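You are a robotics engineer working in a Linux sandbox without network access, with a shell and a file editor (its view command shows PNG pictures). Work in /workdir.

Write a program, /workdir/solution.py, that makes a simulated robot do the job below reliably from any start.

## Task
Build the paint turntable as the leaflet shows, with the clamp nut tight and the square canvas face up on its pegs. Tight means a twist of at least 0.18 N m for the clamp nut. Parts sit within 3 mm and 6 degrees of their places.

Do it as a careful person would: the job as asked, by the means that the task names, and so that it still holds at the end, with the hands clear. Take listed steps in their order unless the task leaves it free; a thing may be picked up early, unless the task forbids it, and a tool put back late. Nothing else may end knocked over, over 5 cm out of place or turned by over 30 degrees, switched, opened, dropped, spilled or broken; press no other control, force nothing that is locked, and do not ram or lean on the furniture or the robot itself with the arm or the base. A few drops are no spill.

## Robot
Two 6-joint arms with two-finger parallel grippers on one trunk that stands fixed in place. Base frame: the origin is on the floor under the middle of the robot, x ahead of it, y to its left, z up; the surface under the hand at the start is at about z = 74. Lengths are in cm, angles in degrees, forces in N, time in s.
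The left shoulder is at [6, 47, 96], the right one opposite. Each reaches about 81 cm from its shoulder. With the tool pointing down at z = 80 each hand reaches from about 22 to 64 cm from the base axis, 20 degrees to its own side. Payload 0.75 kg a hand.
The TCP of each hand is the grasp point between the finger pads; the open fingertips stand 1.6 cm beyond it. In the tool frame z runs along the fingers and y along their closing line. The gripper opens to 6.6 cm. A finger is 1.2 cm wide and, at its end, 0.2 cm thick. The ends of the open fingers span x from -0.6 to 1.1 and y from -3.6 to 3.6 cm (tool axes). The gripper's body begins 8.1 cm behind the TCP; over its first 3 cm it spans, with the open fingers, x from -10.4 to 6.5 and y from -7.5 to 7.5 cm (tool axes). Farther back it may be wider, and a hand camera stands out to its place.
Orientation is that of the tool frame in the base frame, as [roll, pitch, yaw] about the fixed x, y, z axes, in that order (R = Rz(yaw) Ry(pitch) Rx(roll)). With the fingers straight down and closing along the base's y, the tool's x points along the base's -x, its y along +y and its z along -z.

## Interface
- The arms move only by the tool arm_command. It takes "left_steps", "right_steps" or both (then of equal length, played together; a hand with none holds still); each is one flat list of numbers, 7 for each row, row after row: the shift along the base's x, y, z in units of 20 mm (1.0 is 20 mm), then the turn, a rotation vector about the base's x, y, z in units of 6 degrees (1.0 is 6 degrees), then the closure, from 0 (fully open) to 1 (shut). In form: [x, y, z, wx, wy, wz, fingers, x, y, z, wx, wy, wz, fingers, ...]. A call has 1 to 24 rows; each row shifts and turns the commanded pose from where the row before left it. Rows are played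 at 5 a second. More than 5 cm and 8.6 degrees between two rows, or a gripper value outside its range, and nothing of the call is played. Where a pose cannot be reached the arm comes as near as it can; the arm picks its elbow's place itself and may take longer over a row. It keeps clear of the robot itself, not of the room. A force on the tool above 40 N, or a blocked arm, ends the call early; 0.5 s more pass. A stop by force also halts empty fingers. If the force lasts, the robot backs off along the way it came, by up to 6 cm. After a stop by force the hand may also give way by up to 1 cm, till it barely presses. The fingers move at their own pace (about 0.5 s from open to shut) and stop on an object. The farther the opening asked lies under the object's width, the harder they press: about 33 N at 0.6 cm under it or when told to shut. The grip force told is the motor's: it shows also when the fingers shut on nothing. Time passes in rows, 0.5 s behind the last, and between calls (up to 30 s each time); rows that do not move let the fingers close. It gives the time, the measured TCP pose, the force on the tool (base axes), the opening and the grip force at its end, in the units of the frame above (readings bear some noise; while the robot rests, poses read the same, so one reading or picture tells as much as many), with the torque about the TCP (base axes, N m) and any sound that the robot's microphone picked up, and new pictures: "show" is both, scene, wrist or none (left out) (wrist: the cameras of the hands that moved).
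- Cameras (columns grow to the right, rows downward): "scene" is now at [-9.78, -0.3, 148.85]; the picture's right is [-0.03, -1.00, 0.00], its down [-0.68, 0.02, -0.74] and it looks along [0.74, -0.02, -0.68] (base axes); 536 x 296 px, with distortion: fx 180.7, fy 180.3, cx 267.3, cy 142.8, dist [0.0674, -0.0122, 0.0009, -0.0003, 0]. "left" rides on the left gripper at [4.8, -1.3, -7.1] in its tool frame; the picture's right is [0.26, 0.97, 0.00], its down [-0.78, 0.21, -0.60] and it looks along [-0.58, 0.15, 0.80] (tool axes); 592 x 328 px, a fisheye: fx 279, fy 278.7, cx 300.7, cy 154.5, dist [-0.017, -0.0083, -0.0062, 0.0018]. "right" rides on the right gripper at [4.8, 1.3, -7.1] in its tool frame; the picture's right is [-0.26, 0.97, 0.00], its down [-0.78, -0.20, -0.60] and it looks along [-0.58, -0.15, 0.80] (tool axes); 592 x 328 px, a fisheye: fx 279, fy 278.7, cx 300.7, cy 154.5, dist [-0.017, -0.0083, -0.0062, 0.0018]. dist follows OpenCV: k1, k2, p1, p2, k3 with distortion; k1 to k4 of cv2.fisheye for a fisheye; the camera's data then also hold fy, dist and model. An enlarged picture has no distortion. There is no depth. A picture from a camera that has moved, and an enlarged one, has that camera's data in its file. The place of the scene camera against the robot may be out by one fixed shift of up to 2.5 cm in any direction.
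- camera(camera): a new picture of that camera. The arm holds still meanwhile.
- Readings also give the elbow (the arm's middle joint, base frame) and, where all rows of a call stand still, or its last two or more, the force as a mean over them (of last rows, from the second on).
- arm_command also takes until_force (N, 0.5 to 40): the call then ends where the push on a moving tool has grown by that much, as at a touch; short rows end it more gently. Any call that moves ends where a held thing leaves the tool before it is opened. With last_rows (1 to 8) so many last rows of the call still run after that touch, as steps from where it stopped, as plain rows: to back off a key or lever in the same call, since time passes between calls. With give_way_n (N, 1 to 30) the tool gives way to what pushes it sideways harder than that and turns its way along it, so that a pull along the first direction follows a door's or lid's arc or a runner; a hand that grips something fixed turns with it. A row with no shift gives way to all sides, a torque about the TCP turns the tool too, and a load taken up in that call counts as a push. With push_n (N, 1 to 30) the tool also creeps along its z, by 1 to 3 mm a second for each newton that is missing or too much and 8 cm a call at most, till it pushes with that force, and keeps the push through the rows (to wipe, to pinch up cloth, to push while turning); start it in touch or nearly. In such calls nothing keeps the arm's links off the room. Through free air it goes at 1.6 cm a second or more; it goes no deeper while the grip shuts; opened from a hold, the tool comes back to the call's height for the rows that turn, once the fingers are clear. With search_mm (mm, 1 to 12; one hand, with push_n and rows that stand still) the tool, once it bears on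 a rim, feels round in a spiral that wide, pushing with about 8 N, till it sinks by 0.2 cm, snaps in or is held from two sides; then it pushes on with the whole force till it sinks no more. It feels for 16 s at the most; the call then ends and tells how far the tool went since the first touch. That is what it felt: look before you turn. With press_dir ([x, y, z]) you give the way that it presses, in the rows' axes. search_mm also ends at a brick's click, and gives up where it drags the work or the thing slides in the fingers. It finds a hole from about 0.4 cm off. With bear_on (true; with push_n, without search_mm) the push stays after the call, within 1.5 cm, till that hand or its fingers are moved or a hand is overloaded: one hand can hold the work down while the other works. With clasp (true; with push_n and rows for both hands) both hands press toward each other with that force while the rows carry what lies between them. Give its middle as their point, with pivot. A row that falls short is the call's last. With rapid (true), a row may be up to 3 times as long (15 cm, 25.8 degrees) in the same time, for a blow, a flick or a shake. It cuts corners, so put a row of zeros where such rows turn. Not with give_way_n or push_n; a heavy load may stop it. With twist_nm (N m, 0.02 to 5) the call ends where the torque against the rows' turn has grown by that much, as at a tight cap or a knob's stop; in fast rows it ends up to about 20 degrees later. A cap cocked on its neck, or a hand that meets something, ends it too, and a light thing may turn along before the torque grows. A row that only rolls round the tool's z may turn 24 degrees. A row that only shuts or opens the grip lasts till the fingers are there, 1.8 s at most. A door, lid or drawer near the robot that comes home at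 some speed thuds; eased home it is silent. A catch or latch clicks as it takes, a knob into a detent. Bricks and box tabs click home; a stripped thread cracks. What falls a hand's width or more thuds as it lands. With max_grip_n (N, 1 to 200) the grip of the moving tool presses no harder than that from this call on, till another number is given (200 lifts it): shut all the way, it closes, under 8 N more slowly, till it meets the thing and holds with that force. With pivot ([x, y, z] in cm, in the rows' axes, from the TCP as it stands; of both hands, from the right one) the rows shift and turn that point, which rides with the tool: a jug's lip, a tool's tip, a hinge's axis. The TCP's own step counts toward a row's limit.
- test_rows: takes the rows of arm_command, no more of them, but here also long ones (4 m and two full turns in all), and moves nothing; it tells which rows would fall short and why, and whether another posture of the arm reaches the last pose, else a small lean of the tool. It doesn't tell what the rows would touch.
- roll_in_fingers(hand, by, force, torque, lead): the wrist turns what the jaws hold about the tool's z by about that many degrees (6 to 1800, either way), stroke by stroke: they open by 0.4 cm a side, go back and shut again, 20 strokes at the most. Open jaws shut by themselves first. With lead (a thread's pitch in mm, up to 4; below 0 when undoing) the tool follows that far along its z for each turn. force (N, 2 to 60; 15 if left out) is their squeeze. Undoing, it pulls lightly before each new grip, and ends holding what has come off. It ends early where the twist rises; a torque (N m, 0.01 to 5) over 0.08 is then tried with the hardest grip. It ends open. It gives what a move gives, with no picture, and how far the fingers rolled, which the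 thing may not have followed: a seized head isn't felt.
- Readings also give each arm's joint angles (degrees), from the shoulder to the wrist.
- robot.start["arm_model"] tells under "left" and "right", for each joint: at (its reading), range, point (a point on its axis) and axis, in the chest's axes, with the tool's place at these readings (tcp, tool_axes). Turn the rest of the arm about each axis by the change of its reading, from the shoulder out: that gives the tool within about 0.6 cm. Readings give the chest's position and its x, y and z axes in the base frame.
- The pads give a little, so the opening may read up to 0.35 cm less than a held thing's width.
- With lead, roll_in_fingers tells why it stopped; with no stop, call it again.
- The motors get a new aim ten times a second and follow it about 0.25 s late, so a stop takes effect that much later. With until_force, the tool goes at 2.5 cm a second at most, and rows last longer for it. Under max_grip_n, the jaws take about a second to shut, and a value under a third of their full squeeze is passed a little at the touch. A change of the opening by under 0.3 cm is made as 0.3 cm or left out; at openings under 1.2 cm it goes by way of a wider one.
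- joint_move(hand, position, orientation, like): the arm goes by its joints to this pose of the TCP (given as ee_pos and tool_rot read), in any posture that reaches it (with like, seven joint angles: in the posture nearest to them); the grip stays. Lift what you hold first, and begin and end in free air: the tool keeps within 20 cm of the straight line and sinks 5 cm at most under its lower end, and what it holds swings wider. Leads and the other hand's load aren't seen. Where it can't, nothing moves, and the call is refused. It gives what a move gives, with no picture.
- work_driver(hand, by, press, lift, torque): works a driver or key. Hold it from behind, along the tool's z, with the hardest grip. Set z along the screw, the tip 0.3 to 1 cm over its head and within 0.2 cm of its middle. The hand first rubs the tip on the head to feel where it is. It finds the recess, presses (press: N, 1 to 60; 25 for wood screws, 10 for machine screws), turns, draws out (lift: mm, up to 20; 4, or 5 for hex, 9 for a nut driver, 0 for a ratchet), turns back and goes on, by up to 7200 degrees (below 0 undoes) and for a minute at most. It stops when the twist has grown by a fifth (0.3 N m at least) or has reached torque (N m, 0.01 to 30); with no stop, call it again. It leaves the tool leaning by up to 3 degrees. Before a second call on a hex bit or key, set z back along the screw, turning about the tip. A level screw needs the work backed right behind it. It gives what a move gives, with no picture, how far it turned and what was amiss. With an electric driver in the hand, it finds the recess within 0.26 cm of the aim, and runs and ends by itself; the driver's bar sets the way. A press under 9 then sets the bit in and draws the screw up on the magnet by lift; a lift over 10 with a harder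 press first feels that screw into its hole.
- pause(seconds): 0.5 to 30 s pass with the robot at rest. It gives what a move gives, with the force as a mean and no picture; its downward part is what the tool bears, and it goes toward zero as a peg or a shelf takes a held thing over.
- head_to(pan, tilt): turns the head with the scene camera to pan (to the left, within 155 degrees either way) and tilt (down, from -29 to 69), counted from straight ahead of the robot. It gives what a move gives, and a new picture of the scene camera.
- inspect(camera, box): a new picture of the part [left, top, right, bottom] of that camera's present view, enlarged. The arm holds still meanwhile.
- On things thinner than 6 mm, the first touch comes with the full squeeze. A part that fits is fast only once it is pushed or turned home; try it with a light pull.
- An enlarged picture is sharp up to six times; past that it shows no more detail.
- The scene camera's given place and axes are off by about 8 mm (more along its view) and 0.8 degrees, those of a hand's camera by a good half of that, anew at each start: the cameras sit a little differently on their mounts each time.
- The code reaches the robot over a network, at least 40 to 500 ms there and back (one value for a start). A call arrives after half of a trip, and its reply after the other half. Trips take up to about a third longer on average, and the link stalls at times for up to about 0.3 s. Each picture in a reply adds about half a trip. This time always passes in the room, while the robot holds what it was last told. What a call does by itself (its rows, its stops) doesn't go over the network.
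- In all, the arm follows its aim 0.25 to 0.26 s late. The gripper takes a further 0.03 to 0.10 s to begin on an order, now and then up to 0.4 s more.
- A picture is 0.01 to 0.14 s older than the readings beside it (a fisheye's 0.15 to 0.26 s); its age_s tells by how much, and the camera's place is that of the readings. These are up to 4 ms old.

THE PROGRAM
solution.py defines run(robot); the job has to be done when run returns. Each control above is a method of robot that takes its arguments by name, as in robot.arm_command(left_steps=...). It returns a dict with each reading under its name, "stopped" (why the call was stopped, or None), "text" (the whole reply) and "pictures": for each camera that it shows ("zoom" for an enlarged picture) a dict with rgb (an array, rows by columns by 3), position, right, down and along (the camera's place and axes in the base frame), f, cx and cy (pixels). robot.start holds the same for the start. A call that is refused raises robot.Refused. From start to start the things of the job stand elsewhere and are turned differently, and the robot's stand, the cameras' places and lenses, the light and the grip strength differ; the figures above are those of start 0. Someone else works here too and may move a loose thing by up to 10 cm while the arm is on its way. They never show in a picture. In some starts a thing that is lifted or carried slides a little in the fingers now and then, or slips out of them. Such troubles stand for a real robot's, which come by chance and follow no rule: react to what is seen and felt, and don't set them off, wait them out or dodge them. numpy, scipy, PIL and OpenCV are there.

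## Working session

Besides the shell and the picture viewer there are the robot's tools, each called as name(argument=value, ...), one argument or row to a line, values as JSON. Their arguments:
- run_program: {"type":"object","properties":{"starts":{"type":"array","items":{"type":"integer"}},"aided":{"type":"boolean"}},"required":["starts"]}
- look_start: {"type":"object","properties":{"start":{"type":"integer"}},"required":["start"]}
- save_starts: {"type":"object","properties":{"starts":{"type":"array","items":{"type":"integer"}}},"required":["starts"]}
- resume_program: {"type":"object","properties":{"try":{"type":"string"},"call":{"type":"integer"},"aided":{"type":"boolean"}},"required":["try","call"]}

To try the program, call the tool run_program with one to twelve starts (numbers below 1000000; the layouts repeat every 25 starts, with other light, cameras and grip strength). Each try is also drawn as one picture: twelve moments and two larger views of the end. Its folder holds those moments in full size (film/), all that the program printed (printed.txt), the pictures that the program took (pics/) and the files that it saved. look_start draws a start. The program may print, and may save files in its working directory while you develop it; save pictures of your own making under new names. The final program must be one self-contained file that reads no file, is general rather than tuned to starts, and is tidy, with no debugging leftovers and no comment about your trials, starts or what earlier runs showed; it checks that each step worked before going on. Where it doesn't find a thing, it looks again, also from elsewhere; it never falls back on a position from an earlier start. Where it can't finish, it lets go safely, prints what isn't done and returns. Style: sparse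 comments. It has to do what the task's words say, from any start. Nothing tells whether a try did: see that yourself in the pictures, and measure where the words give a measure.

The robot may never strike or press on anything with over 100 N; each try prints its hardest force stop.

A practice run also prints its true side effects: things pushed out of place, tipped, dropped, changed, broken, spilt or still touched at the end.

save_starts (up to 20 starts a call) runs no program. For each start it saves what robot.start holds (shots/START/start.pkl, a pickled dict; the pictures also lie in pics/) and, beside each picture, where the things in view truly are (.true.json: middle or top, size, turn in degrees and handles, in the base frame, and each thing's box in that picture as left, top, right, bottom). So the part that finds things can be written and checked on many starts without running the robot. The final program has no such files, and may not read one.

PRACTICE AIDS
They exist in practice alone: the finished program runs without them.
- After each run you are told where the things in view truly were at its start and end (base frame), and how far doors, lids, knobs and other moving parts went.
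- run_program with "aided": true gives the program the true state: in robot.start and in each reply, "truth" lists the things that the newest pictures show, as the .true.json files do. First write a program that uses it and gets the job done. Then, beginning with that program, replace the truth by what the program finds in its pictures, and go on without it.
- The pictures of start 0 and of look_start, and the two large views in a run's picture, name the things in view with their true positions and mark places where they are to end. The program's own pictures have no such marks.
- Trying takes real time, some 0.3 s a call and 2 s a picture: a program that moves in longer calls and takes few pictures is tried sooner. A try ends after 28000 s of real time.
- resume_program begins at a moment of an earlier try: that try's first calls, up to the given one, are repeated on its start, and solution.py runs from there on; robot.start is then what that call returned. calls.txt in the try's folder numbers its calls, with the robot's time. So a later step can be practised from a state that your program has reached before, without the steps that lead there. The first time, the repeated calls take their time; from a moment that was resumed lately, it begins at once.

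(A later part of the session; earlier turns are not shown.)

```bash
cd /workdir && cat src/h_handle.py
```

```text
# ---------------------------------------------------------------- taking and setting down

def retreat(tool, kind=None):
    """The way by which a hand comes and goes, so that its camera keeps the part in view."""
    return -tool[:3, 2] if kind is CANVAS else unit(EZ - 2 * tool[:3, 2])


class Handler(Bench):
    """Finds loose parts, takes them and sets them down."""

    def blinds(self):
        """What may hide a loose part from a camera."""
        return Group([(PLATFORM_MODEL, pose()), (LEAFLET_MODEL, self.leaflet)]
                     + self.fixed_bodies()[1:] + self.rotor_bodies()
                     + [(thing.kind.solid, thing.T) for thing in self.things if thing.kind not in LOOSE])

    def wanted(self, kind):
        return kind.count - sum(thing.kind is kind for thing in self.on_base + self.on_rotor)

    def survey(self):
        """Finds the loose parts from the head."""
        self.park()
        found = []
        for x, y in itertools.product((-10, 12), (12, 42)):
            centre, halves = apply(self.ground.board, [x, y, 0]), np.array([14, 19])
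            view = self.overview(centre + Block(np.r_[-halves, -1], np.r_[halves, 3]).corners)
            plan = Plan(view, centre, halves, self.ground, self.blinds())
            found += [thing for kind in LOOSE if self.wanted(kind) for thing in plan.find(kind, 3 + kind.count)]
        self.things = [thing for thing in self.things if thing.kind not in LOOSE] + sort_out(found, self.wanted)

    def spot(self, view, thing, scope):
        """Looks for a part within `scope` of where it was, and notes where it is."""
        kind = thing.kind
        self.last_view = view
        if kind not in LOOSE:
            return self.spot_racked(view, thing, scope)
        halves = np.full(2, scope + kind.radius + 2.5)
        plan = Plan(view, thing.middle, halves, self.ground, self.blinds(), 0.08 if scope < 4 and not kind.long else 0.12)
        found = [other for other in plan.find(kind, 4) + [plan.track(thing, 0.8)]
                 if np.linalg.norm(other.middle - thing.middle) < scope and other.score > 0.25
                 and all(np.linalg.norm(other.middle - known.middle) > 1.5 for known in self.things if known is not thing)]
        if found:
            best = max(found, key=lambda other: other.score - 0.03 * np.linalg.norm(other.middle - thing.middle))
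            thing.T, thing.score = kind.nearest(best.T, thing.T), best.score
        return bool(found)

    def spot_racked(self, view, thing, scope):
        screen = Group([(other.kind.solid, other.T) for other in self.things if other is not thing and other.kind not in LOOSE])
        shifts = lattice(0.2, scope, 0.5, 0.3) @ self.ground.board[:3, :3].T
        starts = [thing.T] + search(view, thing.kind.solid, [thing.T], shifts, 2, 3, screen)
        foot = pose([*thing.middle[:2], BOARD], self.ground.board[:3, :3])
        sigma = play(foot, thing.T, [1, 0.25, 0.2, 0.04, 0.01, 0.015])
        fit = max((Fit([view], thing.kind.solid, T, sigma, (6, 3), thing.T, screen) for T in starts), key=lambda f: f.score)
        if fit.score > 0.35:
            thing.T, thing.score = fit.T, fit.score
        return fit.score > 0.35

    def ways(self, hand, kind, T, opening, grasps=None, without=None, by=0.0):
        """For each grasp the cost and the tool pose of the best way to apply it to a part at T, the turntable turned `by`."""
        tools = [T @ S @ G for G in grasps or kind.grasps for S in kind.turns]
        cost = np.array([1.5 * (1 + tool[2, 2]) if tool[2, 2] < 0.1 else np.inf for tool in tools])
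        for i in np.flatnonzero(np.isfinite(cost)):
            q = hand.joints(tools[i])
            cost[i] += 3 * hand.strain(q) + 0.1 * abs(q[5]) if hand.strain(q) <= 1 else np.inf
        shape, standing = hand.shape(min(kind.width + opening, OPENING)), self.standing()
        floors = [body for body in standing if body[0] in (TABLE_MODEL, BOARD_MODEL, PLATE_MODEL)]
        built = [body for body in standing if body[0] not in (TABLE_MODEL, BOARD_MODEL, PLATE_MODEL)]
        built += self.rotor_bodies(by)
        for up, back in ((0, 0), (0, 2.5), (4.5, 0), (0, 2.8 if kind is CANVAS else 6), (2.2, 0)):
            rows = cost.reshape(-1, len(kind.turns))
            rows[rows > rows.min(1, keepdims=True) + (2.5 if up or back else 1e3)] = np.inf
            some = np.flatnonzero(np.isfinite(cost))
            if not len(some):
                break
            postures = [hand.joints(shifted(tools[i], up * EZ + back * retreat(tools[i], kind))) for i in some]
            low, spare, free = self.room(hand, postures, shape, floors * (not up), built + [(kind.solid, T)] * (not up), self.lying(without))
            cost[some] += 6 * ramp(low, 0.04, -0.12) + 0.5 * ramp(spare, 0.7, 0) + 2.5 * ramp(free, 1.1, 0.1) ** 2
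            cost[some[(np.minimum(spare, low) < -0.12) | (free < 0.1) | (np.array([hand.strain(q) for q in postures]) > 1)]] = np.inf
        rows = cost.reshape(-1, len(kind.turns))
        return rows.min(1), [tools[i * len(kind.turns) + k] for i, k in enumerate(rows.argmin(1))]

    def pick(self, hand, thing, G):
        """Takes a part with grasp G. Returns False if the part turns out not to be where it was thought to be."""
        kind = thing.kind
        for distance, scope in ((7.0, 3.0), (2.5, 1.2)):
            options = [(*self.ways(hand, kind, thing.T, opening, [G], thing), opening) for opening in (1.2, 2.0)]
            cost, (tool,), opening = min(options, key=lambda option: option[0][0] - 0.3 * option[2])
            if np.isinf(cost[0]):
                return False
            hand.closure = 1 - min(kind.width + opening, OPENING) / OPENING
            self.travel(hand, shifted(tool, retreat(tool, kind) * distance))
            before, wide = thing.T, hand.look() if scope > 2 or kind.long else None
            near = wide if kind.long else hand.look(thing.middle + lattice(1, 1, 1, 0) * (scope + kind.radius + 1))
            if not (self.spot(near, thing, scope) or self.spot(wide or hand.look(), thing, 13)):
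                raise Trouble(f"the {kind.name} is not where it was")
            if np.linalg.norm(thing.T[:3, 3] - before[:3, 3]) > scope or angle_between(thing.T[:3, 2], before[:3, 2]) > 25 * DEG:
                return False
            for other in self.things:
                if scope > 2 and other is not thing and other.kind in LOOSE and np.linalg.norm(other.middle - thing.middle) < 12:
                    self.spot(wide, other, 1.5)
        tool = thing.T @ inv(before) @ tool
        hand.go(tool, step=1.2)
        hand.settle(tool, 0.15, weight=(1, 1, 1.5, 1, 1, 1), tries=5)
        hand.fingers(0)
        if not hand.gripping(kind.width):
            hand.fingers(kind.width + opening)
            hand.go(shifted(hand.T, retreat(tool, kind) * 6), step=1.5)
            raise Trouble(f"the fingers missed the {kind.name}")
        self.things.remove(thing)
        hand.held = Thing(kind, inv(G))
        hand.go(shifted(hand.T, EZ * 4.5), step=1.5)
        self.check_load(hand, [self.load_view(hand)])
        return True

    def let_go(self, hand, opening=0.9):
        kind, hand.held = hand.held.kind, None
        hand.fingers(kind.width + opening)
        hand.go(shifted(hand.T, retreat(hand.T, kind) * (2.8 if kind is CANVAS else 4.5)), step=1.5, free=False)

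    def put_down(self, hand, goal, tool):
        """Sets the held part down on the ground."""
        kind = hand.held.kind
        self.travel(hand, shifted(self.aimed(hand, goal, tool), 3 * EZ))
        self.check_load(hand, [self.load_view(hand)])
        tool = self.aimed(hand, goal)
        hand.go(shifted(tool, 0.25 * EZ), step=1.2)
        hand.settle(shifted(tool, 0.03 * EZ), 0.1, weight=(0.3, 0.3, 1, 1.5, 1.5, 0.5), tries=4, free=False)
        self.things.append(Thing(kind, self.ground.dropped(kind, hand.T @ hand.held.T)))
        self.let_go(hand)

    def load_view(self, hand):
        return hand.look(None if hand.held.kind.long else apply(hand.T @ hand.held.T, hand.held.kind.solid.bounds.corners * 1.3))

    def check_load(self, hand, views, screen=()):
        """Measures how the held part sits in the fingers."""
        kind, T, views = hand.held.kind, hand.T @ hand.held.T, [view.whole for view in views]
        if not hand.gripping(kind.width):
            hand.held = None
            raise Trouble(f"the {kind.name} slipped out of the fingers")
        screen = Group(hand.finger_bodies() + list(screen))
        body = Squashed(kind.solid, min((hand.gap + 0.18) / kind.width, 1)) if kind is WASHER else kind.solid
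        pad = hand.T @ pose([0.2, 0, 1.1])
        starts = [pad @ pose(R=turn(EY * a * DEG)) @ inv(pad) @ T for a in (-16, -8, 0, 8, 16)]
        starts = [T] + search(views[0], body, starts, lattice(0.1, 0.7, 0, 0.7) @ pad[:3, :3].T, int(views[0].f[0] / 150) + 1, 3, screen)
        sigma = play(pad, T, [0.4, 0.04, 0.4, 0.025, 0.2, 0.025])
        fit = max((Fit(views, body, S, sigma, (int(views[0].f[0] / 70) + 4, 4), T, screen) for S in starts), key=lambda f: f.score)
        hand.held = Thing(kind, inv(hand.T) @ fit.T, fit.score)
        self.last_view = views[-1]
        return fit.score

    def check_base(self, hand, views, scope=0.3):
        """Measures the base's pose as this hand finds it."""
        body = Group(self.fixed_parts())
        screen = Group(hand.load() + self.rotor_bodies())
        starts = [self.base] + search(views[0], body, [self.anchor], lattice(0.15, *[scope] * 3), 3, 2, screen)
        sigma = [0.3, 0.3, 0.3, 0.012, 0.012, 0.012]
        fit = max((Fit(views[:1], body, T, sigma, (8, 4), self.anchor, screen) for T in starts), key=lambda f: f.score)
        if fit.score > 0.4:
            self.ground.base = Fit(views, body, fit.T, sigma, (8, 4), self.anchor, screen).T if len(views) > 1 else fit.T
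        return fit.score

    def base_view(self, margin=0.0):
        view = self.overview(apply(self.anchor, Block((-15 - margin, -15 - margin, 0), (15 + margin, 15 + margin, 14)).corners))
        view.screen = Group([body for hand in self.hands for body in hand.bodies(hand.T, hand.gap) + [hand.forearm()]])
        return view

    def align_head(self):
        """Makes the head's close pictures agree with the hands on the base's place."""
        self.anchor = self.base
        fit = Fit([self.base_view()], Group(self.fixed_parts()), self.anchor, [0.5, 0.5, 0.5, 0.003, 0.003, 0.01], (6, 3, 3),
                  screen=Group(self.rotor_bodies()))
        if fit.score > 0.5:
            self.head = self.anchor @ inv(fit.T) @ self.head

    def witness(self):
        """A close picture from the head, by which the base is found anew."""
        body = Group(self.fixed_parts())
        for scope, step, turns in ((0.6, 0.15, [0]), (12, 0.4, range(-30, 31, 3))):
            view = self.base_view(scope)
            screen = Group(self.left.load() + self.right.load() + self.rotor_bodies() + self.lying())
            starts = search(view, body, [self.anchor @ spin(a * DEG) for a in turns], lattice(step, scope, scope, 0), 2, 3, screen)
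            fit = max((Fit([view], body, T, [0.5, 0.5, 0.01, 0.0005, 0.0005, 0.02], (5, 3), screen=screen) for T in starts),
                      key=lambda f: f.score)
            print('witness %.2f' % fit.score, fit.count, offset(fit.T, self.anchor))
            if fit.score > 0.5:
                self.ground.base = self.anchor = level(fit.T, BOARD)
                return view
        raise Trouble("the base is not to be seen")

    def check_rotor(self, hand, views, scope):
        """Measures the turntable's pose, which may have turned by `scope`."""
        body, T = Group(self.turning_parts()), self.base @ pose(EZ * HUB_SEAT) @ spin(heading(self.rotor[:3, 0]))
        screen = Group(hand.load() + [(HAND_MODEL, self.other(hand).T)])
        turned = [T @ spin(a) for a in lattice(3 * DEG, scope)[:, 0]]
        starts = [T] + search(views[0], body, turned, lattice(0.1, 0.11, 0.11, 0.11), int(views[0].f[0] / 200) + 1, 3, screen)
        sigma = play(T, T, [0.06, 0.06, 0.04, 0.008, 0.008, 0.5])
        reaches = (int(views[-1].f[0] / 100) + 4, 4)
        fit = max((Fit(views, body, S, sigma, reaches, T, screen) for S in starts), key=lambda f: f.score)
        if fit.score > 0.3:
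            self.rotor = inv(self.base) @ fit.T
        self.last_view = views[-1]
        return fit.score

    def aimed(self, hand, goal, tool=None):
        """The tool pose near `tool` that brings the held part to goal."""
        return hand.held.kind.nearest(goal, (hand.T if tool is None else tool) @ hand.held.T) @ inv(hand.held.T)


    def lower(self, hand, tool, entry, patience=3):
        """Eases the held part down to its seat, which it may first touch `entry` above it. Returns the height left."""
        point, lever = hand.held.T[:3, 3], hand.held.kind.lever
        tool = shifted(tool, -0.06 * flat(heading(tool[:3, 3] - hand.shoulder)))
        stuck, waited, lowest = 0, 0, np.inf
        while True:
            miss = hand.error(tool, point, 1)
            height = -miss[2]
            if height > entry + 0.05 and np.linalg.norm(miss * (1, 1, 0, 0, 0, lever[2] - 3)) > 0.1 and waited < 6:
                waited += 1
                hand.inch(shifted(tool, EZ * max(height - 0.1, entry + 0.3)), point, (1, 1, 0.3) + lever)
                continue
            stuck, lowest = (0, height) if height < lowest - 0.08 else (stuck + 1, lowest)
            if height < 0.1 or stuck >= patience + 3 * (height > entry + 0.15):
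                return height
            step = (0.22 if height > entry - 0.6 else 0.4) + 0.05 * stuck
            hand.inch(shifted(tool, EZ * max(height - step, -0.15)), point, (1, 1, 1) + lever, free=height > entry + 0.15)

    def press(self, hand, R, tip, goal, most):
        """Bears straight down with a point of the tool till it sinks no more. Returns its height over the point `goal`."""
        force, aside, stuck, lowest = 0.0, np.zeros(3), 0, np.inf
        while stuck < 2:
            height = apply(hand.T, tip)[2] - goal[2]
            if height < -0.5:
                break
            target = goal + EZ * max(height - 0.35, -0.4)
            hand.lean_on(pose(target + aside - R @ tip, R), -EZ * force, tip)
            short = target - apply(hand.T, tip)
            stuck, lowest = (stuck + (force >= most), lowest) if height > lowest - 0.1 else (0, height)
            force, aside = np.clip(force - 11 * short[2], 0, most), np.clip(aside + 0.6 * short * [1, 1, 0], -0.6, 0.6)
        height = apply(hand.T, tip)[2] - goal[2]
        hand.lean_on(hand.T, -EZ * force / 3, tip)
        return height
```

```bash
cd /workdir && cat src/i_build.py
```

```text
# ---------------------------------------------------------------- building

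LIGHT_GRIP = 2
Leg = collections.namedtuple("Leg", "thing hand G tool seat by T")


def first(option):
    return option[0]


class Builder(Handler):

    def stages(self, thing):
        """Free places where a part may be set down for another grip."""
        kind, found = thing.kind, []
        spots = [apply(self.base, [x, y, 0]) for x, y in ((-10.5, 5.5), (-11, -1), (-5.5, 10.5), (-7.5, 7.5), (-8, 2), (2, 11))]
        spots += [apply(self.ground.board, [x, y, 0]) for x, y in ((-6, 20), (-5, 29), (-4, 38), (4, 24), (4, 34))]
        tilts = [] if kind is PEG else [np.eye(3)]
        if thing.T[2, 2] < 0.7 or kind is PEG:
            tilts += [turn(EZ * a * DEG) @ kind.rests[-1 if kind is PEG else 1] for a in range(0, 360, 60)]
        if kind.long:
            tilts = [turn(EZ * a * DEG) for a in (0, 45, 90, 135)]
        bodies = [body for body in self.bodies(thing) if body[0] not in (TABLE_MODEL, BOARD_MODEL, PLATE_MODEL)]
        for R in tilts:
            fitting = []
            for spot in spots:
                T = self.ground.dropped(kind, pose(spot - R @ kind.middle, R))
                cloud = apply(T, kind.cloud)
                if np.ptp(self.ground.height(cloud * 1.0)) == 0 and clearance(np.c_[cloud, np.full(len(cloud), 1.2)][None], bodies)[0] > 0:
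                    fitting.append(T)
            found += fitting if len(tilts) == 1 else fitting[:2] + fitting[2:][-2:]
        return found

    def route(self, kind, goals):
        """The first leg of the cheapest way to bring a part of this kind to any goal (a seat, and a turn of the turntable)."""
        known = {}

        def costs(node, hand, thing):
            if (id(node), hand) not in known:
                seat, by, T = node
                known[id(node), hand] = self.ways(hand, kind, T, 0.6 if seat else 1.2, None, thing, by)
            return known[id(node), hand]

        def legs(a, b, thing):
            for hand in self.hands:
                if np.isfinite(costs(a, hand, thing)[0]).any():
                    put, tools = costs(b, hand, thing)
                    total = costs(a, hand, thing)[0] + (1.5 * put + self.bother(hand, *b) if b[0] else put + 1.5)
                    yield total.min(), Leg(thing, hand, kind.grasps[total.argmin()], tools[total.argmin()], *b)

        ends = [(seat, by, self.place_of(seat, by)) for seat, by in goals]
        starts = [(thing, (None, 0.0, thing.T)) for thing in self.things if thing.kind is kind]
        best = min([option for thing, start in starts for end in ends for option in legs(start, end, thing)] + [(np.inf, None)], key=first)
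        if best[0] < 4.5 or not starts or kind not in LOOSE:
            return best[1]
        thing, start = min(starts, key=lambda item: min(costs(item[1], hand, item[0])[0].min() for hand in self.hands))
        waiting = [(None, 0.0, T) for T in self.stages(thing)]
        reached, (cost, leg, node) = {}, (0.0, None, start)
        while cost + 1.5 < best[0]:
            for other in waiting:
                for more, step in legs(node, other, thing):
                    if cost + more < reached.get(id(other), (np.inf,))[0]:
                        reached[id(other)] = cost + more, leg or step, other
            if not reached:
                break
            cost, leg, node = reached.pop(id(min(reached.values(), key=first)[2]))
            waiting = [other for other in waiting if other is not node]
            best = min([best] + [(cost + more, leg) for end in ends for more, _ in legs(node, end, thing)], key=first)
        print('route', best[0], len(known))
        return best[1]

    def bother(self, hand, seat, by, T):
        """The further cost of a goal: for turning the turntable, for a hole that the nut hides, and for a wall's slant."""
        outward, home = (point - self.base[:3, 3] for point in (T[:3, 3], hand.shoulder))
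        behind = seat.kind is PEG and abs(wrap(heading(outward) - heading(home))) > 125 * DEG
        return (0.7 + 0.2 * abs(by)) * (by != 0) + 2 * behind + 3 * angle_between(seat.T[:3, 2], EZ) * (seat.kind is WALL)

    def goals(self, seats):
        """For each eighth of a turn the seat that gets there soonest, and the turn that it takes."""
        kind, found = seats[0].kind, {}
        period = 8 if kind is PEG else 4 if kind.long else 2
        for k in (0, 1, -1, 2, -2, 3, -3, 4):
            for seat in seats:
                found.setdefault((round(heading(seat.T[:3, 0]) / (45 * DEG)) + k) % period, (seat, k * 45 * DEG))
        return list(found.values())

    def fetch(self, seats):
        """Takes a part so that it can be put in one of the seats, turning the turntable or changing the grip on the way."""
        kind, turns = seats[0].kind, 2 * (seats[0].kind in (BLUE, WASHER, NUT, PEG))
        for _ in range(10):
            leg = self.route(kind, self.goals(seats) if turns else [(seat, 0.0) for seat in seats])
            if leg is None:
                raise Trouble(f"the {kind.name} is out of reach")
            print('leg', kind.name, leg.hand.name, 'lean %.0f' % np.degrees(angle_between(leg.tool[:3,2],-EZ)), leg.G[:3,3], bool(leg.seat), np.degrees(leg.by), leg.T[:3,3])
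            if leg.by:
                self.turn_to(heading(self.rotor[:3, 0]) + leg.by, 8 * DEG)
                turns -= 1
                continue
            self.park(self.other(leg.hand))
            try:
                if self.pick(leg.hand, leg.thing, leg.G):
                    if leg.seat:
                        return leg
                    self.put_down(leg.hand, leg.T, leg.tool)
            except Trouble as e:
                print(e)
                self.survey()
        raise Trouble(f"the {kind.name} cannot be taken")

    def place_of(self, seat, by=0.0):
        return self.base @ self.rotor @ spin(by) @ seat.T if seat.turning else self.base @ seat.T

    def measure(self, hand, seat):
        """Measures the held part and its seat in the same pictures."""
        kind, T, wide = hand.held.kind, hand.T @ hand.held.T, hand.look()
        if kind is CANVAS:
            self.check_load(hand, [wide])
            near, T = self.witness(), hand.T @ hand.held.T
            starts = [T] + search(near, kind.solid, [T], lattice(0.15, 0.9, 0.9, 0), 2, 2)
            fit = max((Fit([near], kind.solid, S, [0.4, 0.4, 0.12, 0.008, 0.008, 0.02], (5, 3), T) for S in starts), key=lambda f: f.score)
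            print('head sees %.2f' % fit.score, offset(fit.T, T))
            if fit.score > 0.4:
                self.ground.base = T @ inv(fit.T) @ self.anchor
        elif kind is WALL:
            near = self.witness()
            self.check_base(hand, [wide])
            near.T = self.base @ inv(self.anchor) @ near.T
            self.check_load(hand, [near, wide], self.rotor_bodies() + self.fixed_bodies())
        else:
            mouth = apply(self.place_of(seat), EZ * seat.catch)
            part = lattice(1.8, 1.8, 1.8, 0) + kind.middle if kind.long else kind.solid.bounds.corners * 1.2
            near = hand.look(np.vstack([apply(T, part), mouth + lattice(1.5, 1.5, 1.5, 0)]))
            self.check_load(hand, [wide, near] if kind.long else [near], self.rotor_bodies())
            self.check_base(hand, [wide] if seat.turning else [wide, near])
            if seat.turning:
                self.check_rotor(hand, [near] if len(self.on_rotor) == 1 else [wide, near], 10 * DEG)
        self.last_view, self.last_wide = near, wide

    def aim(self, hand, seat):
        """The tool pose that seats the held part, and how high the part stands over its seat."""
        self.measure(hand, seat)
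        self.note('', hand, seat)
        tool = self.aimed(hand, self.place_of(seat))
        return tool, -hand.error(tool, hand.held.T[:3, 3], 1)[2]

    def insert(self, hand, seat, tool):
        """Sets the held part into its seat. It is lifted and aimed anew when it lands on the rim, but never once it is in."""
        self.travel(hand, shifted(self.aimed(hand, self.place_of(seat), tool), EZ * (seat.entry + (1.8 if seat.kind in LOOSE else 2.8))))
        if seat.kind is PEG:
            hand.fingers(0, LIGHT_GRIP)
        tool, _ = self.aim(hand, seat)
        if seat.entry > seat.catch:
            hand.settle(shifted(tool, EZ * (seat.entry + 0.5)), 0.14, hand.held.T[:3, 3])
            self.lower(hand, shifted(tool, EZ * (seat.catch + 0.45)), seat.entry - seat.catch - 0.45)
        for attempt in range(12):
            if attempt or seat.entry == seat.catch:
                hand.settle(shifted(tool, EZ * (seat.catch + 0.45)), 0.12, hand.held.T[:3, 3], (1, 1, 0.3) + seat.kind.lever)
            tool, _ = self.aim(hand, seat)
            aside = flat(2.4 * attempt) * 0.035 * np.sqrt(attempt) * (attempt > 1)
            self.lower(hand, shifted(tool, aside + seat.rest * EZ), seat.catch - seat.rest)
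            tool, height = self.aim(hand, seat)
            if height < seat.safe:
                if height > seat.rest + 0.3:
                    self.lower(hand, shifted(tool, seat.rest * EZ), height)
                return
        raise Trouble(f"the {seat.kind.name} does not go in")

    def note(self, *what):
        pass

    def shoves(self, hand, by):
        """Ways for shut fingers to push an arm round by an angle: cost, and tool poses from behind the arm to its end."""
        way, shape = np.sign(by), hand.shape(0.0)
        bare = shape * [1, 1, 1, 0]
        still = self.standing() + self.lying()
        arms = [heading(self.base[:3, :3] @ self.rotor[:3, :3] @ thing.T[:3, 0]) + side
                for thing in self.on_rotor if thing.kind.long for side in (0, np.pi)]
        for arm, lean, swivel in itertools.product(arms, (0, 12, 24, 36), (0, -25, 25)):
            R = tool_axes(heading(self.base[:3, 3] - hand.shoulder) + swivel * DEG, lean * DEG)

            def tool(angle):
                return pose(apply(self.base, 5.0 * EZ) + 7.7 * flat(angle) - R @ FINGERTIP, R)

            ends = [hand.joints(tool(arm + by - way * a * DEG)) for a in range(42, 5, -2)]
            if max(hand.strain(ends[0]), hand.strain(ends[-1])) > 1:
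                continue
            touching = self.room(hand, ends, bare, self.rotor_bodies(by))[0] < 0
            lag = (43 - 2 * touching.argmax()) * DEG
            turned = np.linspace(-way * 12 * DEG, by, int(abs(by) / (10 * DEG)) + 3)
            tools = [tool(arm + a - way * lag) for a in turned]
            joints = [hand.joints(T) for T in tools]
            strain = max(hand.strain(q) for q in joints + [hand.joints(shifted(tools[k], 6 * EZ)) for k in (0, -1)])
            if touching[0] or not touching.any() or strain > 1:
                continue
            ahead = [self.room(hand, [q], shape, self.rotor_bodies(a + way * 12 * DEG))[0] for q, a in zip(joints, turned)]
            spare = min(self.room(hand, joints, shape, still)[0].min(), np.min(ahead))
            if spare > 0.2:
                yield 3 * strain + lean / 40 + 2 * ramp(spare, 1.0, 0.2) + 2 * lag, tools

    def sight_rotor(self, hand, scope):
        """Measures the turntable, and tells its two arms apart by their colours."""
        view = hand.look()
        self.check_base(hand, [view])
        score = self.check_rotor(hand, [view], min(scope, 46 * DEG) if len(self.on_rotor) > 2 else scope)
        if len(self.on_rotor) > 2:
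            along = np.array([(x, 0, FLANGE + ARM_HEIGHT) for x in np.arange(-8.4, 8.5, 0.4) if abs(x) > 2])
            blueness = []
            for angle in (0, np.pi / 2):
                uv = view.pixels(apply(self.base @ self.rotor @ spin(angle), along))
                colour = np.log(view.sample(view.rgb, uv[None])[0][view.usable(uv)] + 6.0)
                blueness.append(np.median(colour[:, 2] - colour[:, 0]) if len(colour) > 4 else 0)
            if blueness[0] > blueness[1] + 0.3:
                self.rotor = self.rotor @ spin(np.pi / 2)
                for thing in self.on_rotor:
                    thing.T = spin(-np.pi / 2 * (thing.kind is PEG)) @ thing.T
        return score

    def turn_to(self, angle, within, period=2 * np.pi):
        """Pushes the turntable round till its yellow arm points the given way."""
        for _ in range(9):
            by = wrap(angle - heading(self.rotor[:3, 0]), period)
            if abs(by) < within:
                return
            by = np.clip(by, -100 * DEG, 100 * DEG)
            options = [(*shove, hand) for hand in self.hands for shove in self.shoves(hand, by)]
            if not options:
                raise Trouble("no hand can push the turntable round")
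            cost, tools, hand = min(options, key=lambda option: option[0])
            print('shove', np.degrees(by), hand.name, cost, len(options))
            self.park(self.other(hand))
            hand.closure = 1.0
            self.travel(hand, shifted(tools[0], 6 * EZ))
            hand.go(*tools, step=1.2, free=False)
            hand.go(nudged(tools[-1], 0.7 * offset(tools[-2], tools[-1])), shifted(tools[-2], 7 * EZ), step=1.5, free=False)
            self.rotor = self.rotor @ spin(by)
            hand.fingers(OPENING)
            self.sight_rotor(hand, 44 * DEG)
        raise Trouble("the turntable does not stay where it is turned")
```

```bash
cd /workdir && cat src/j_nut.py src/k_panels.py; cat dev.py head.py ed.py
```

```text
QUARTER = np.pi / 2
PITCH, TIGHT = 0.125, 0.29
SWEPT_MODEL = Solid([Round(HUB_SEAT + FLANGE, HUB_SEAT + FLANGE + ARM_HEIGHT, ARM_HALF + 0.2)])


class Fitter(Builder):

    def sight_part(self, hand, seat, highest):
        """How high a part stands over its seat, by how much it is tilted, and how well it is seen."""
        kind, place = seat.kind, self.place_of(seat)
        part = lattice(2.5, 2.5, 2.5, 0) + kind.middle if kind.long else kind.solid.bounds.corners * 1.2
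        wide, near = hand.look(), hand.look(np.vstack([apply(shifted(place, EZ * z), part) for z in (-0.5, highest)]))
        self.check_base(hand, [wide])
        if self.on_rotor:
            self.check_rotor(hand, [wide, near], 20 * DEG)
        place, views = self.place_of(seat), [wide, near] if kind.long else [near]
        screen = Group(self.rotor_bodies() + [(HAND_MODEL, self.other(hand).T)])
        shifts = np.array([EZ * z for z in np.arange(-0.1, highest, 0.05)])
        starts = [place] + search(near, kind.solid, [place], shifts, int(near.f[0] / 150) + 1, 3, screen)
        sigma = play(place, place, [0.03, 0.03, 1.0, 0.05, 0.05, 0.03])
        fit = max((Fit(views, kind.solid, T, sigma, (int(near.f[0] / 100) + 4, 4), place, screen) for T in starts), key=lambda f: f.score)
        self.last_view, self.last_T = near, fit.T
        return fit.T[2, 3] - place[2, 3], angle_between(fit.T[:3, 2], place[:3, 2]), fit.score

    def crank_pose(self, R, angle, z=5.3):
        return pose(apply(self.base, z * EZ) + 7.4 * flat(angle) - R @ FINGERTIP, R)

    def crankings(self, holder, hand, nut):
        """Ways for one hand to hold the nut while the other pushes the arms round: cost, grip, pusher's axes, end of its arc."""
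        still, grips, pushes = self.standing() + self.lying(), [], []
        for G, S in itertools.product(NUT.grasps[-4:], NUT.turns):
            joints = [holder.joints(shifted(nut @ S @ G, way)) for way in (0 * EZ, 4 * EZ)]
            strain = max(holder.strain(q) for q in joints)
            if strain < 1 and self.room(holder, joints, holder.shape(4.4), still + [(SWEPT_MODEL, self.base)])[0].min() > 0.05:
                grips.append((2 * strain, nut @ S @ G))
        home, shape = heading(hand.shoulder - self.base[:3, 3]), hand.shape(0.0)
        for lean, swivel, roll, end in itertools.product((20, 30, 40, 48, 55), (-25, -10, 10, 25), (0, -90, 90, -130, 130), (0, 25, 50, 75, 100)):
            R, end = tool_axes(home + np.pi + swivel * DEG, lean * DEG) @ about_z(roll * DEG), home + end * DEG
            joints = [hand.joints(self.crank_pose(R, end - a * DEG, z)) for a in range(0, 121, 30) for z in (5.3, 8.0)]
            strain = max(hand.strain(q) for q in joints)
            if strain < 1:
                pushes.append((2 * strain, R, end, joints))
        for cost, R, end, joints in sorted(pushes, key=first)[:90]:
            points = hand.sweep(joints, shape)
            if clearance(points, still).min() > 0.5:
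                for more, grip in sorted(grips, key=first)[:24]:
                    spare = clearance(points, holder.bodies(grip, 4.4)).min()
                    if spare > 0.5:
                        yield cost + more + 3 * ramp(spare, 3.5, 0.5), grip, R, end

    def crank(self, hand, R, end, gently):
        """One stroke of a quarter turn. A gentle one ends when the nut is tight. Returns the twist on the holding hand."""
        holder, bare, arm = self.other(hand), hand.shape(0.0) * [1, 1, 1, 0], heading((self.base @ self.rotor)[:3, 0])
        q = hand.joints(self.crank_pose(R, end))
        lag = next((a for a in np.arange(40, 4, -2) * DEG if self.room(hand, [q], bare, self.rotor_bodies(end + a - arm))[0][0] < 0), 0.2)
        by = (end + lag - arm - 20 * DEG) % QUARTER + 20 * DEG
        angle, twist = end + lag - by - 38 * DEG, 0.0
        way = [self.crank_pose(R, angle, 8.2)] * 2
        if np.linalg.norm(hand.T[:3, 3] - way[0][:3, 3]) > 16:
            self.travel(hand, way[0])
        way.append(self.crank_pose(R, angle))
        while angle < end and twist < TIGHT:
            angle = min(angle + (16 if not gently else 9 if twist > 0.1 else 24) * DEG, end)
            way.append(self.crank_pose(R, angle))
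            if gently:
                hand.go(*way, step=2.0, free=False)
                way, twist = [], hand.reply[holder.name + "_wrist_torque"][2]
                if twist > 0.2:
                    twist = np.mean([self.robot.pause(seconds=0.5)[holder.name + "_wrist_torque"][2] for _ in range(3)])
        if gently:
            short = wrap(end - heading(apply(hand.T, FINGERTIP) - self.base[:3, 3]))
            angle, by = end - short - 6 * DEG, by - short
        back = [self.crank_pose(R, angle - a * DEG, z) for a, z in ((0, 5.3), (8, 5.3), (12, 8.2), (50, 8.4))]
        hand.go(*way, *back, step=2.6, free=False)
        self.rotor = self.rotor @ spin(by)
        return twist

    def tighten(self):
        """Holds the nut still and cranks the arms round under it."""
        for holder in self.right, self.left:
            hand = self.other(holder)
            options = list(self.crankings(holder, hand, self.place_of(NUT_SEAT)))
            if options:
                break
        else:
            raise Trouble("the hands cannot share the room at the nut")
        _, grip, R, end = min(options, key=first)
        reach = pose(grip[:3, 3] - self.place_of(NUT_SEAT)[:3, 3], grip[:3, :3])
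        self.park(hand)
        holder.closure, hand.closure = 1 - 4.5 / OPENING, 1.0
        self.travel(holder, shifted(grip, EZ + 5 * retreat(grip)))
        self.sight_rotor(holder, QUARTER)
        heights, twist = [], 0.0
        while twist < TIGHT:
            heights.append(self.sight_part(holder, NUT_SEAT, 1.2)[0])
            if len(heights) > 4 and heights[-5] - heights[-1] < 0.1:
                break
            grip = shifted(reach, self.place_of(NUT_SEAT)[:3, 3] + EZ * (heights[-1] - 0.08))
            holder.settle(grip, 0.1, free=False)
            holder.fingers(0)
            fast = int(np.clip((heights[-1] - 0.17) / (PITCH / 4), 0, 7))
            for _ in range(fast or 3):
                twist = self.crank(hand, R, end, not fast)
                print('crank', heights[-1], fast, twist, self.robot.n)
                if twist > TIGHT:
                    break
            holder.fingers(4.5)
        holder.go(shifted(holder.T, 4.5 * retreat(grip)), step=1.5)
        self.park(hand)
        self.sight_rotor(holder, QUARTER)
        height = self.sight_part(holder, NUT_SEAT, 1.2)[0]
        if twist < TIGHT or height > 0.2:
            raise Trouble("the clamp nut does not get tight")
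CANVAS_LEVEL = FLANGE + ARM_HEIGHT - PIN + SHOULDER


def canvas_seat(side, tilt):
    """The canvas on its pegs, hinged up about the two that lie across from the given side."""
    hinge = spin((side + 0.5) * QUARTER) @ pose([-5.65, 0, CANVAS_LEVEL])
    return Seat(CANVAS, hinge @ pose(R=about_y(-tilt)) @ pose([5.65, 0, 0]), 1.1, 1.1, 0.5, 0.2)


def wall_seat(side, tilt=0.0):
    """A wall in its slots, or standing in their mouths with its top leaning inward."""
    if not tilt:
        return Seat(WALL, spin(side * QUARTER) @ pose([0, SLOT, PLATE]), 2.8, 2.8, 2.2, 0.2, False)
    return Seat(WALL, spin(side * QUARTER) @ pose([0, SLOT, POST - 0.22], turn(EX * tilt)), 0.3, 0.3, 0.16, -0.05, False)


class Finisher(Fitter):

    def lay_canvas(self):
        self.rotor = pose(EZ * HUB_SEAT) @ spin(heading(self.rotor[:3, 0]))
        leg = self.fetch([canvas_seat(side, 9 * DEG) for side in range(4)])
        hand = leg.hand
        self.insert(hand, leg.seat, leg.tool)
        for gap in (2.4, 3.2, 4.0):
            hand.fingers(gap)
        self.let_go(hand, 4.4)
        self.on_rotor.append(Thing(CANVAS, canvas_seat(0, 0).T))
        self.park(hand)

    def right_wall(self, hand, side):
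        """Opens the fingers to a fork and pushes a leaning wall upright, so that it slides down its slots."""
        foot, gap = self.base @ wall_seat(side, 1e-6).T, 1.8
        wall = hand.T @ hand.held.T
        tilt, inward = angle_between(wall[:3, 2], foot[:3, 2]), -np.sign(hand.T[:3, 1] @ foot[:3, 1])
        tip = FINGERTIP + EY * inward * gap / 2
        axis, start = foot[:3, 0], apply(hand.T, FINGERTIP + EY * inward * 0.15)
        for extra in (0, 0.25, 0.5, 0.75, 1.0):
            way = []
            for angle in np.linspace(0, tilt, 9):
                R = turn(axis * angle * extra) @ hand.T[:3, :3]
                way.append(pose(foot[:3, 3] + turn(-axis * angle) @ (start - foot[:3, 3]) - R @ tip, R))
            if hand.strain(hand.joints(way[-1])) < 0.8:
                break
        print('righting', np.degrees(tilt), extra, hand.strain(hand.joints(way[-1])))
        hand.held = None
        hand.fingers(gap)
        hand.go(*way, step=1.0, free=False)
        return way

    def stand_wall(self, side):
        leg = self.fetch([wall_seat(side, tilt * DEG) for tilt in (0, 10, 15, 20, 25, 30)])
        hand = leg.hand
        self.insert(hand, leg.seat, leg.tool)
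        if leg.seat.T[2, 2] < 0.999:
            self.right_wall(hand, side)
            hand.go(shifted(hand.T, retreat(hand.T) * 4.5), step=1.5, free=False)
        else:
            self.let_go(hand)
        self.on_base.append(Thing(WALL, wall_seat(side).T))

    def set_up(self):
        self.find_station()
        self.calibrate()
        self.align_head()
import glob, pickle, sys, json, os
_ns=globals()
for _f in sorted(glob.glob('/workdir/src/*.py')): exec(compile(open(_f).read(),_f,'exec'),_ns)
from tools.mont import mont
np.set_printoptions(precision=2,suppress=True,linewidth=200)
def draw(view,body,T,scale=1,screen=None,im=None,col=(0,255,0),gamma=0.7):
    if im is None:
        im=(255*(view.rgb[...,::-1]/255.)**gamma).astype(np.uint8); im=cv2.resize(np.ascontiguousarray(im),None,fx=scale,fy=scale,interpolation=cv2.INTER_CUBIC)
    if body is None: return im
    t=Trace(view,body,T,3,screen)
    if len(t.uv):
        m=t.misses(T,1.0)[1]
        for u,k in zip(t.uv,m):
            cv2.circle(im,tuple(int(v) for v in ((u+0.5)*scale-0.5)*16),12,col if k>0.3 else (0,0,255),-1,cv2.LINE_AA,4)
    return im
def loadpic(path):
    p=json.load(open(path[:-4]+'.json')); p['rgb']=np.ascontiguousarray(cv2.imread(path)[...,::-1]); return p
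def readpose(r,h): return pose(r[h+'_ee_pos'],Rotation.from_euler('xyz',r[h+'_tool_rot'],degrees=True).as_matrix())
from scipy.spatial import cKDTree
def tune(make,x0,obs,sig,rounds=4,reaches=(6,3),sx=0.3,prior=None):
    """joint fit of model parameters x and the poses; obs=[[views],T,*extra]; make(x,*extra)->body"""
    x=np.array(x0,float); x0=x.copy(); sig=np.asarray(sig,float)
    for it in range(rounds):
        A=np.diag(np.ones(len(x))/np.asarray(sx)**2); g=-A@(x-x0); sc=[]; memo={}
        def mk(k,ex):
            if (k,tuple(ex)) not in memo:
                xx=x.copy()
                if k>=0: xx[k]+=1e-4
                memo[k,tuple(ex)]=make(xx,*ex)
            return memo[k,tuple(ex)]
        def raw(b,eye): return np.vstack([p.edges(eye,b.step) for p in b.pieces]+b.marks)
        for o in obs:
            ex=o[2:] 
            for v in o[0]:
                if hasattr(v,'ex'): v.body=mk(-1,v.ex)
            F=Fit(o[0],mk(-1,getattr(o[0][0],'ex',ex)),o[1],sig,reaches[-1:] if it else reaches,prior=prior); o[1]=F.T; sc.append(F.score)
            Js=[];Ms=[];Ws=[]
            for v in o[0]:
                ex=getattr(v,'ex',ex)
                t=Trace(v,mk(-1,ex),F.T,reaches[0])
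                if not len(t.uv): continue
                miss,match=t.misses(F.T,max(0.9,reaches[0]*0.5*0.6**it)); J=t.slopes(F.T); eye=apply(inv(F.T),v.T[:3,3])
                e0=raw(mk(-1,ex),eye); K=[]; i0=cKDTree(e0[:,:3]).query(t.local)[1]
                for k in range(len(x)):
                    e1=raw(mk(k,ex),eye)
                    dd,i1=cKDTree(e1*[1,1,1,.01,.01,.01]).query(e0[i0]*[1,1,1,.01,.01,.01])
                    d=((v.pixels(apply(F.T,e1[i1,:3]))-t.uv)*t.normal).sum(1)*1e4
                    K.append(np.where(dd<2e-3,d,0))
                Js.append(np.c_[J,np.array(K).T]); Ms.append(miss); Ws.append(match)
            if not Js: continue
            J=np.vstack(Js); m=np.hstack(Ms); w=np.hstack(Ws)
            H=J.T@(J*w[:,None]); b=J.T@(w*m); H[:6,:6]+=np.diag(1/sig**2); b[:6]-=0 if prior is None else offset(F.T,prior)/sig**2
            S=H[6:,:6]@np.linalg.inv(H[:6,:6]); A+=H[6:,6:]-S@H[:6,6:]; g+=b[6:]-S@b[:6]
        x=x+np.linalg.solve(A,g)
    print('x',np.round(x,3).tolist(),'\nsd',np.round(np.sqrt(np.diag(np.linalg.inv(A))),3).tolist(),'\nscore',np.mean(sc))
    return x

import time
class Spy:
    """counts calls; keeps the latest truth"""
    def __init__(self,robot,n=0): self._r=robot; self.n=n; self.start=robot.start; self.Refused=robot.Refused; self.clock=robot.start.get('clock',0); self.truth=robot.start.get('truth',[]); self.log=[]
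    def __getattr__(self,k):
        f=getattr(self._r,k)
        def g(**kw):
            r=f(**kw); self.n+=1; self.clock=r.get('clock',self.clock); self.truth=r.get('truth',self.truth)
            if 'left_ee_pos' in r or 'right_ee_pos' in r: self.log.append((k,kw,{a:b for a,b in r.items() if a not in('pictures','truth')}))
            if r.get('stopped'): print('   STOP',self.n,r['stopped'])
            if 'sound' in r and r['sound']: print('   SOUND',self.n,r['sound'])
            return r
        return g
def _named(): return {k:v for k,v in _ns.items() if k.isupper() and isinstance(v,(Kind,Solid,Group,Seat))}
class _P(pickle.Pickler):
    def persistent_id(s,o):
        if isinstance(o,Spy): return 'ROBOT'
        if isinstance(o,(Kind,Solid,Group,Seat)): return next((k for k,v in _named().items() if v is o),None)
class _U(pickle.Unpickler):
    def persistent_load(s,k): return s.spy if k=='ROBOT' else _ns[k]
def save(b,tag):
    b.last_view=b.last_wide=None
    _P(open(f'state_{tag}.pkl','wb')).dump((b.robot.n,b))
    print('## checkpoint',tag,'call',b.robot.n,'clock',b.robot.clock)
def restore(robot,path,cls=None):
    u=_U(open(path,'rb')); u.spy=Spy(robot); u.spy.n,b=u.load()
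    if b.robot is None:
        b.robot=u.spy
        for h in b.hands: h.robot=u.spy
        b.things=[Thing(WALL, b.base @ T) for T in RACKED_WALLS] + [Thing(CANVAS, b.base @ RACKED_CANVAS)]
    if not hasattr(b,'anchor'): b.anchor=b.ground.board
    for v in [b.wide]+[h.lens for h in b.hands]: v.screen=None
    if cls:
        fresh=cls(u.spy) if 'left' in robot.start.get('pictures',{}) and 0 else None
        b.__class__=cls
    return b
def show(x): return np.round(np.asarray(x)*[1,1,1,57.3,57.3,57.3],2)
def watch(cls,name,fmt):
    f=getattr(cls,name)
    def g(self,*a,**k):
        t=time.time(); r=f(self,*a,**k); print('  ',name,fmt(self,a,r),'%.1fs'%(time.time()-t)); return r
    setattr(cls,name,g)

def truth_of(b,name):
    return [(t['centre'],t['yaw'],t['tilt']) for t in b.robot.truth if name in t['name']]
def keep(view,tag,*bodies,scale=1):
    im=draw(view,None,None,scale)
    for s,T in bodies: draw(getattr(view,'whole',view),s,T,scale,im=im)
    cv2.imwrite(f'dbg_{tag}.jpg',im)
def keep(view,tag,*bodies,scale=1):
    w=copy.copy(getattr(view,'whole',view)); w.maps={}; w.whole=None; w.screen=getattr(w,'screen',None)
    im=draw(view,None,None,scale)
    for s,T in bodies: draw(w,s,T,scale,im=im)
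    cv2.imwrite(f'dbg_{tag}.jpg',im); w.tone=None; w.body=None; w.screen=None
    pickle.dump((w.__dict__,[T for s,T in bodies]),open(f'view_{tag}.pkl','wb'))
def loadview(path):
    d,Ts=pickle.load(open(path,'rb')); v=View.__new__(View); v.__dict__.update(d)
    v.tone=cv2.GaussianBlur(np.float32(255)*(v.rgb.astype(np.float32)/255)**np.float32(0.7),(0,0),0.8); v.whole=v; v.screen=None
    return v,Ts
class _Fake:
    start={}; Refused=Exception
def offline(path,cls=None): return restore(_Fake(),path,cls)
import sys,time; sys.path.insert(0,'/workdir')
from dev import *
TRUE={'thrust bearing':'bearing','hub':'hub','yellow arm':'arm','blue arm':'arm','washer':'washer','clamp nut':'nut','peg':'peg','canvas':'square canvas','wall':'wall'}
def note(b,tag,h,seat):
    T=h.T@h.held.T; G=seat.kind.nearest(b.place_of(seat),T)
    tr=[t for t in truth_of(b,TRUE[seat.kind.name]) if np.linalg.norm(t[0]-T[:3,3])<12]
    print(' *',b.robot.n,tag,seat.kind.name,show(offset(T,G)),'%.2f'%h.held.score,'gap',h.gap,tr)
    keep(b.last_view,f'{b.robot.n}_{tag}',(seat.kind.solid,T),(Group(b.turning_parts()),b.base@b.rotor) if seat.turning else (Group(b.fixed_parts()),b.base))
    if seat.kind is WALL: keep(b.last_wide,f'{b.robot.n}_{tag}w',(seat.kind.solid,T),(Group(b.fixed_parts()),b.base),scale=1.5)
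Builder.note=note
def spy(inch=True):
    watch(Handler,'check_load',lambda s,a,r:'%.2f'%r+str(show(offset(a[0].held.T,pose()))))
    watch(Handler,'check_base',lambda s,a,r:'%.2f'%r+str(show(offset(s.base,s.ground.board))))
    watch(Handler,'check_rotor',lambda s,a,r:'%.2f'%r+str(show(offset(s.rotor,pose()))))
    watch(Handler,'spot',lambda s,a,r:a[1].kind.name+' '+str(r)+' %.2f'%a[1].score+str(a[1].T[:3,3]))
    watch(Builder,'route',lambda s,a,r:'')
    if inch: watch(Arm,'inch',lambda s,a,r:str(show(s.error(a[0],a[1] if len(a)>1 else (0,0,0),-1)))+str(s.T[2,3].round(2)))
def sub(f,a,b):
    f='/workdir/src/'+f if '/' not in f else f
    s=open(f).read(); assert s.count(a)==1,(f,s.count(a),a); open(f,'w').write(s.replace(a,b))
def cut(f,a,b,new):
    """replace from marker a up to (not incl.) marker b (None: to the end)"""
    f='/workdir/src/'+f
    s=open(f).read(); i=s.index(a); j=len(s) if b is None else s.index(b,i+1); open(f,'w').write(s[:i]+new+s[j:])
```

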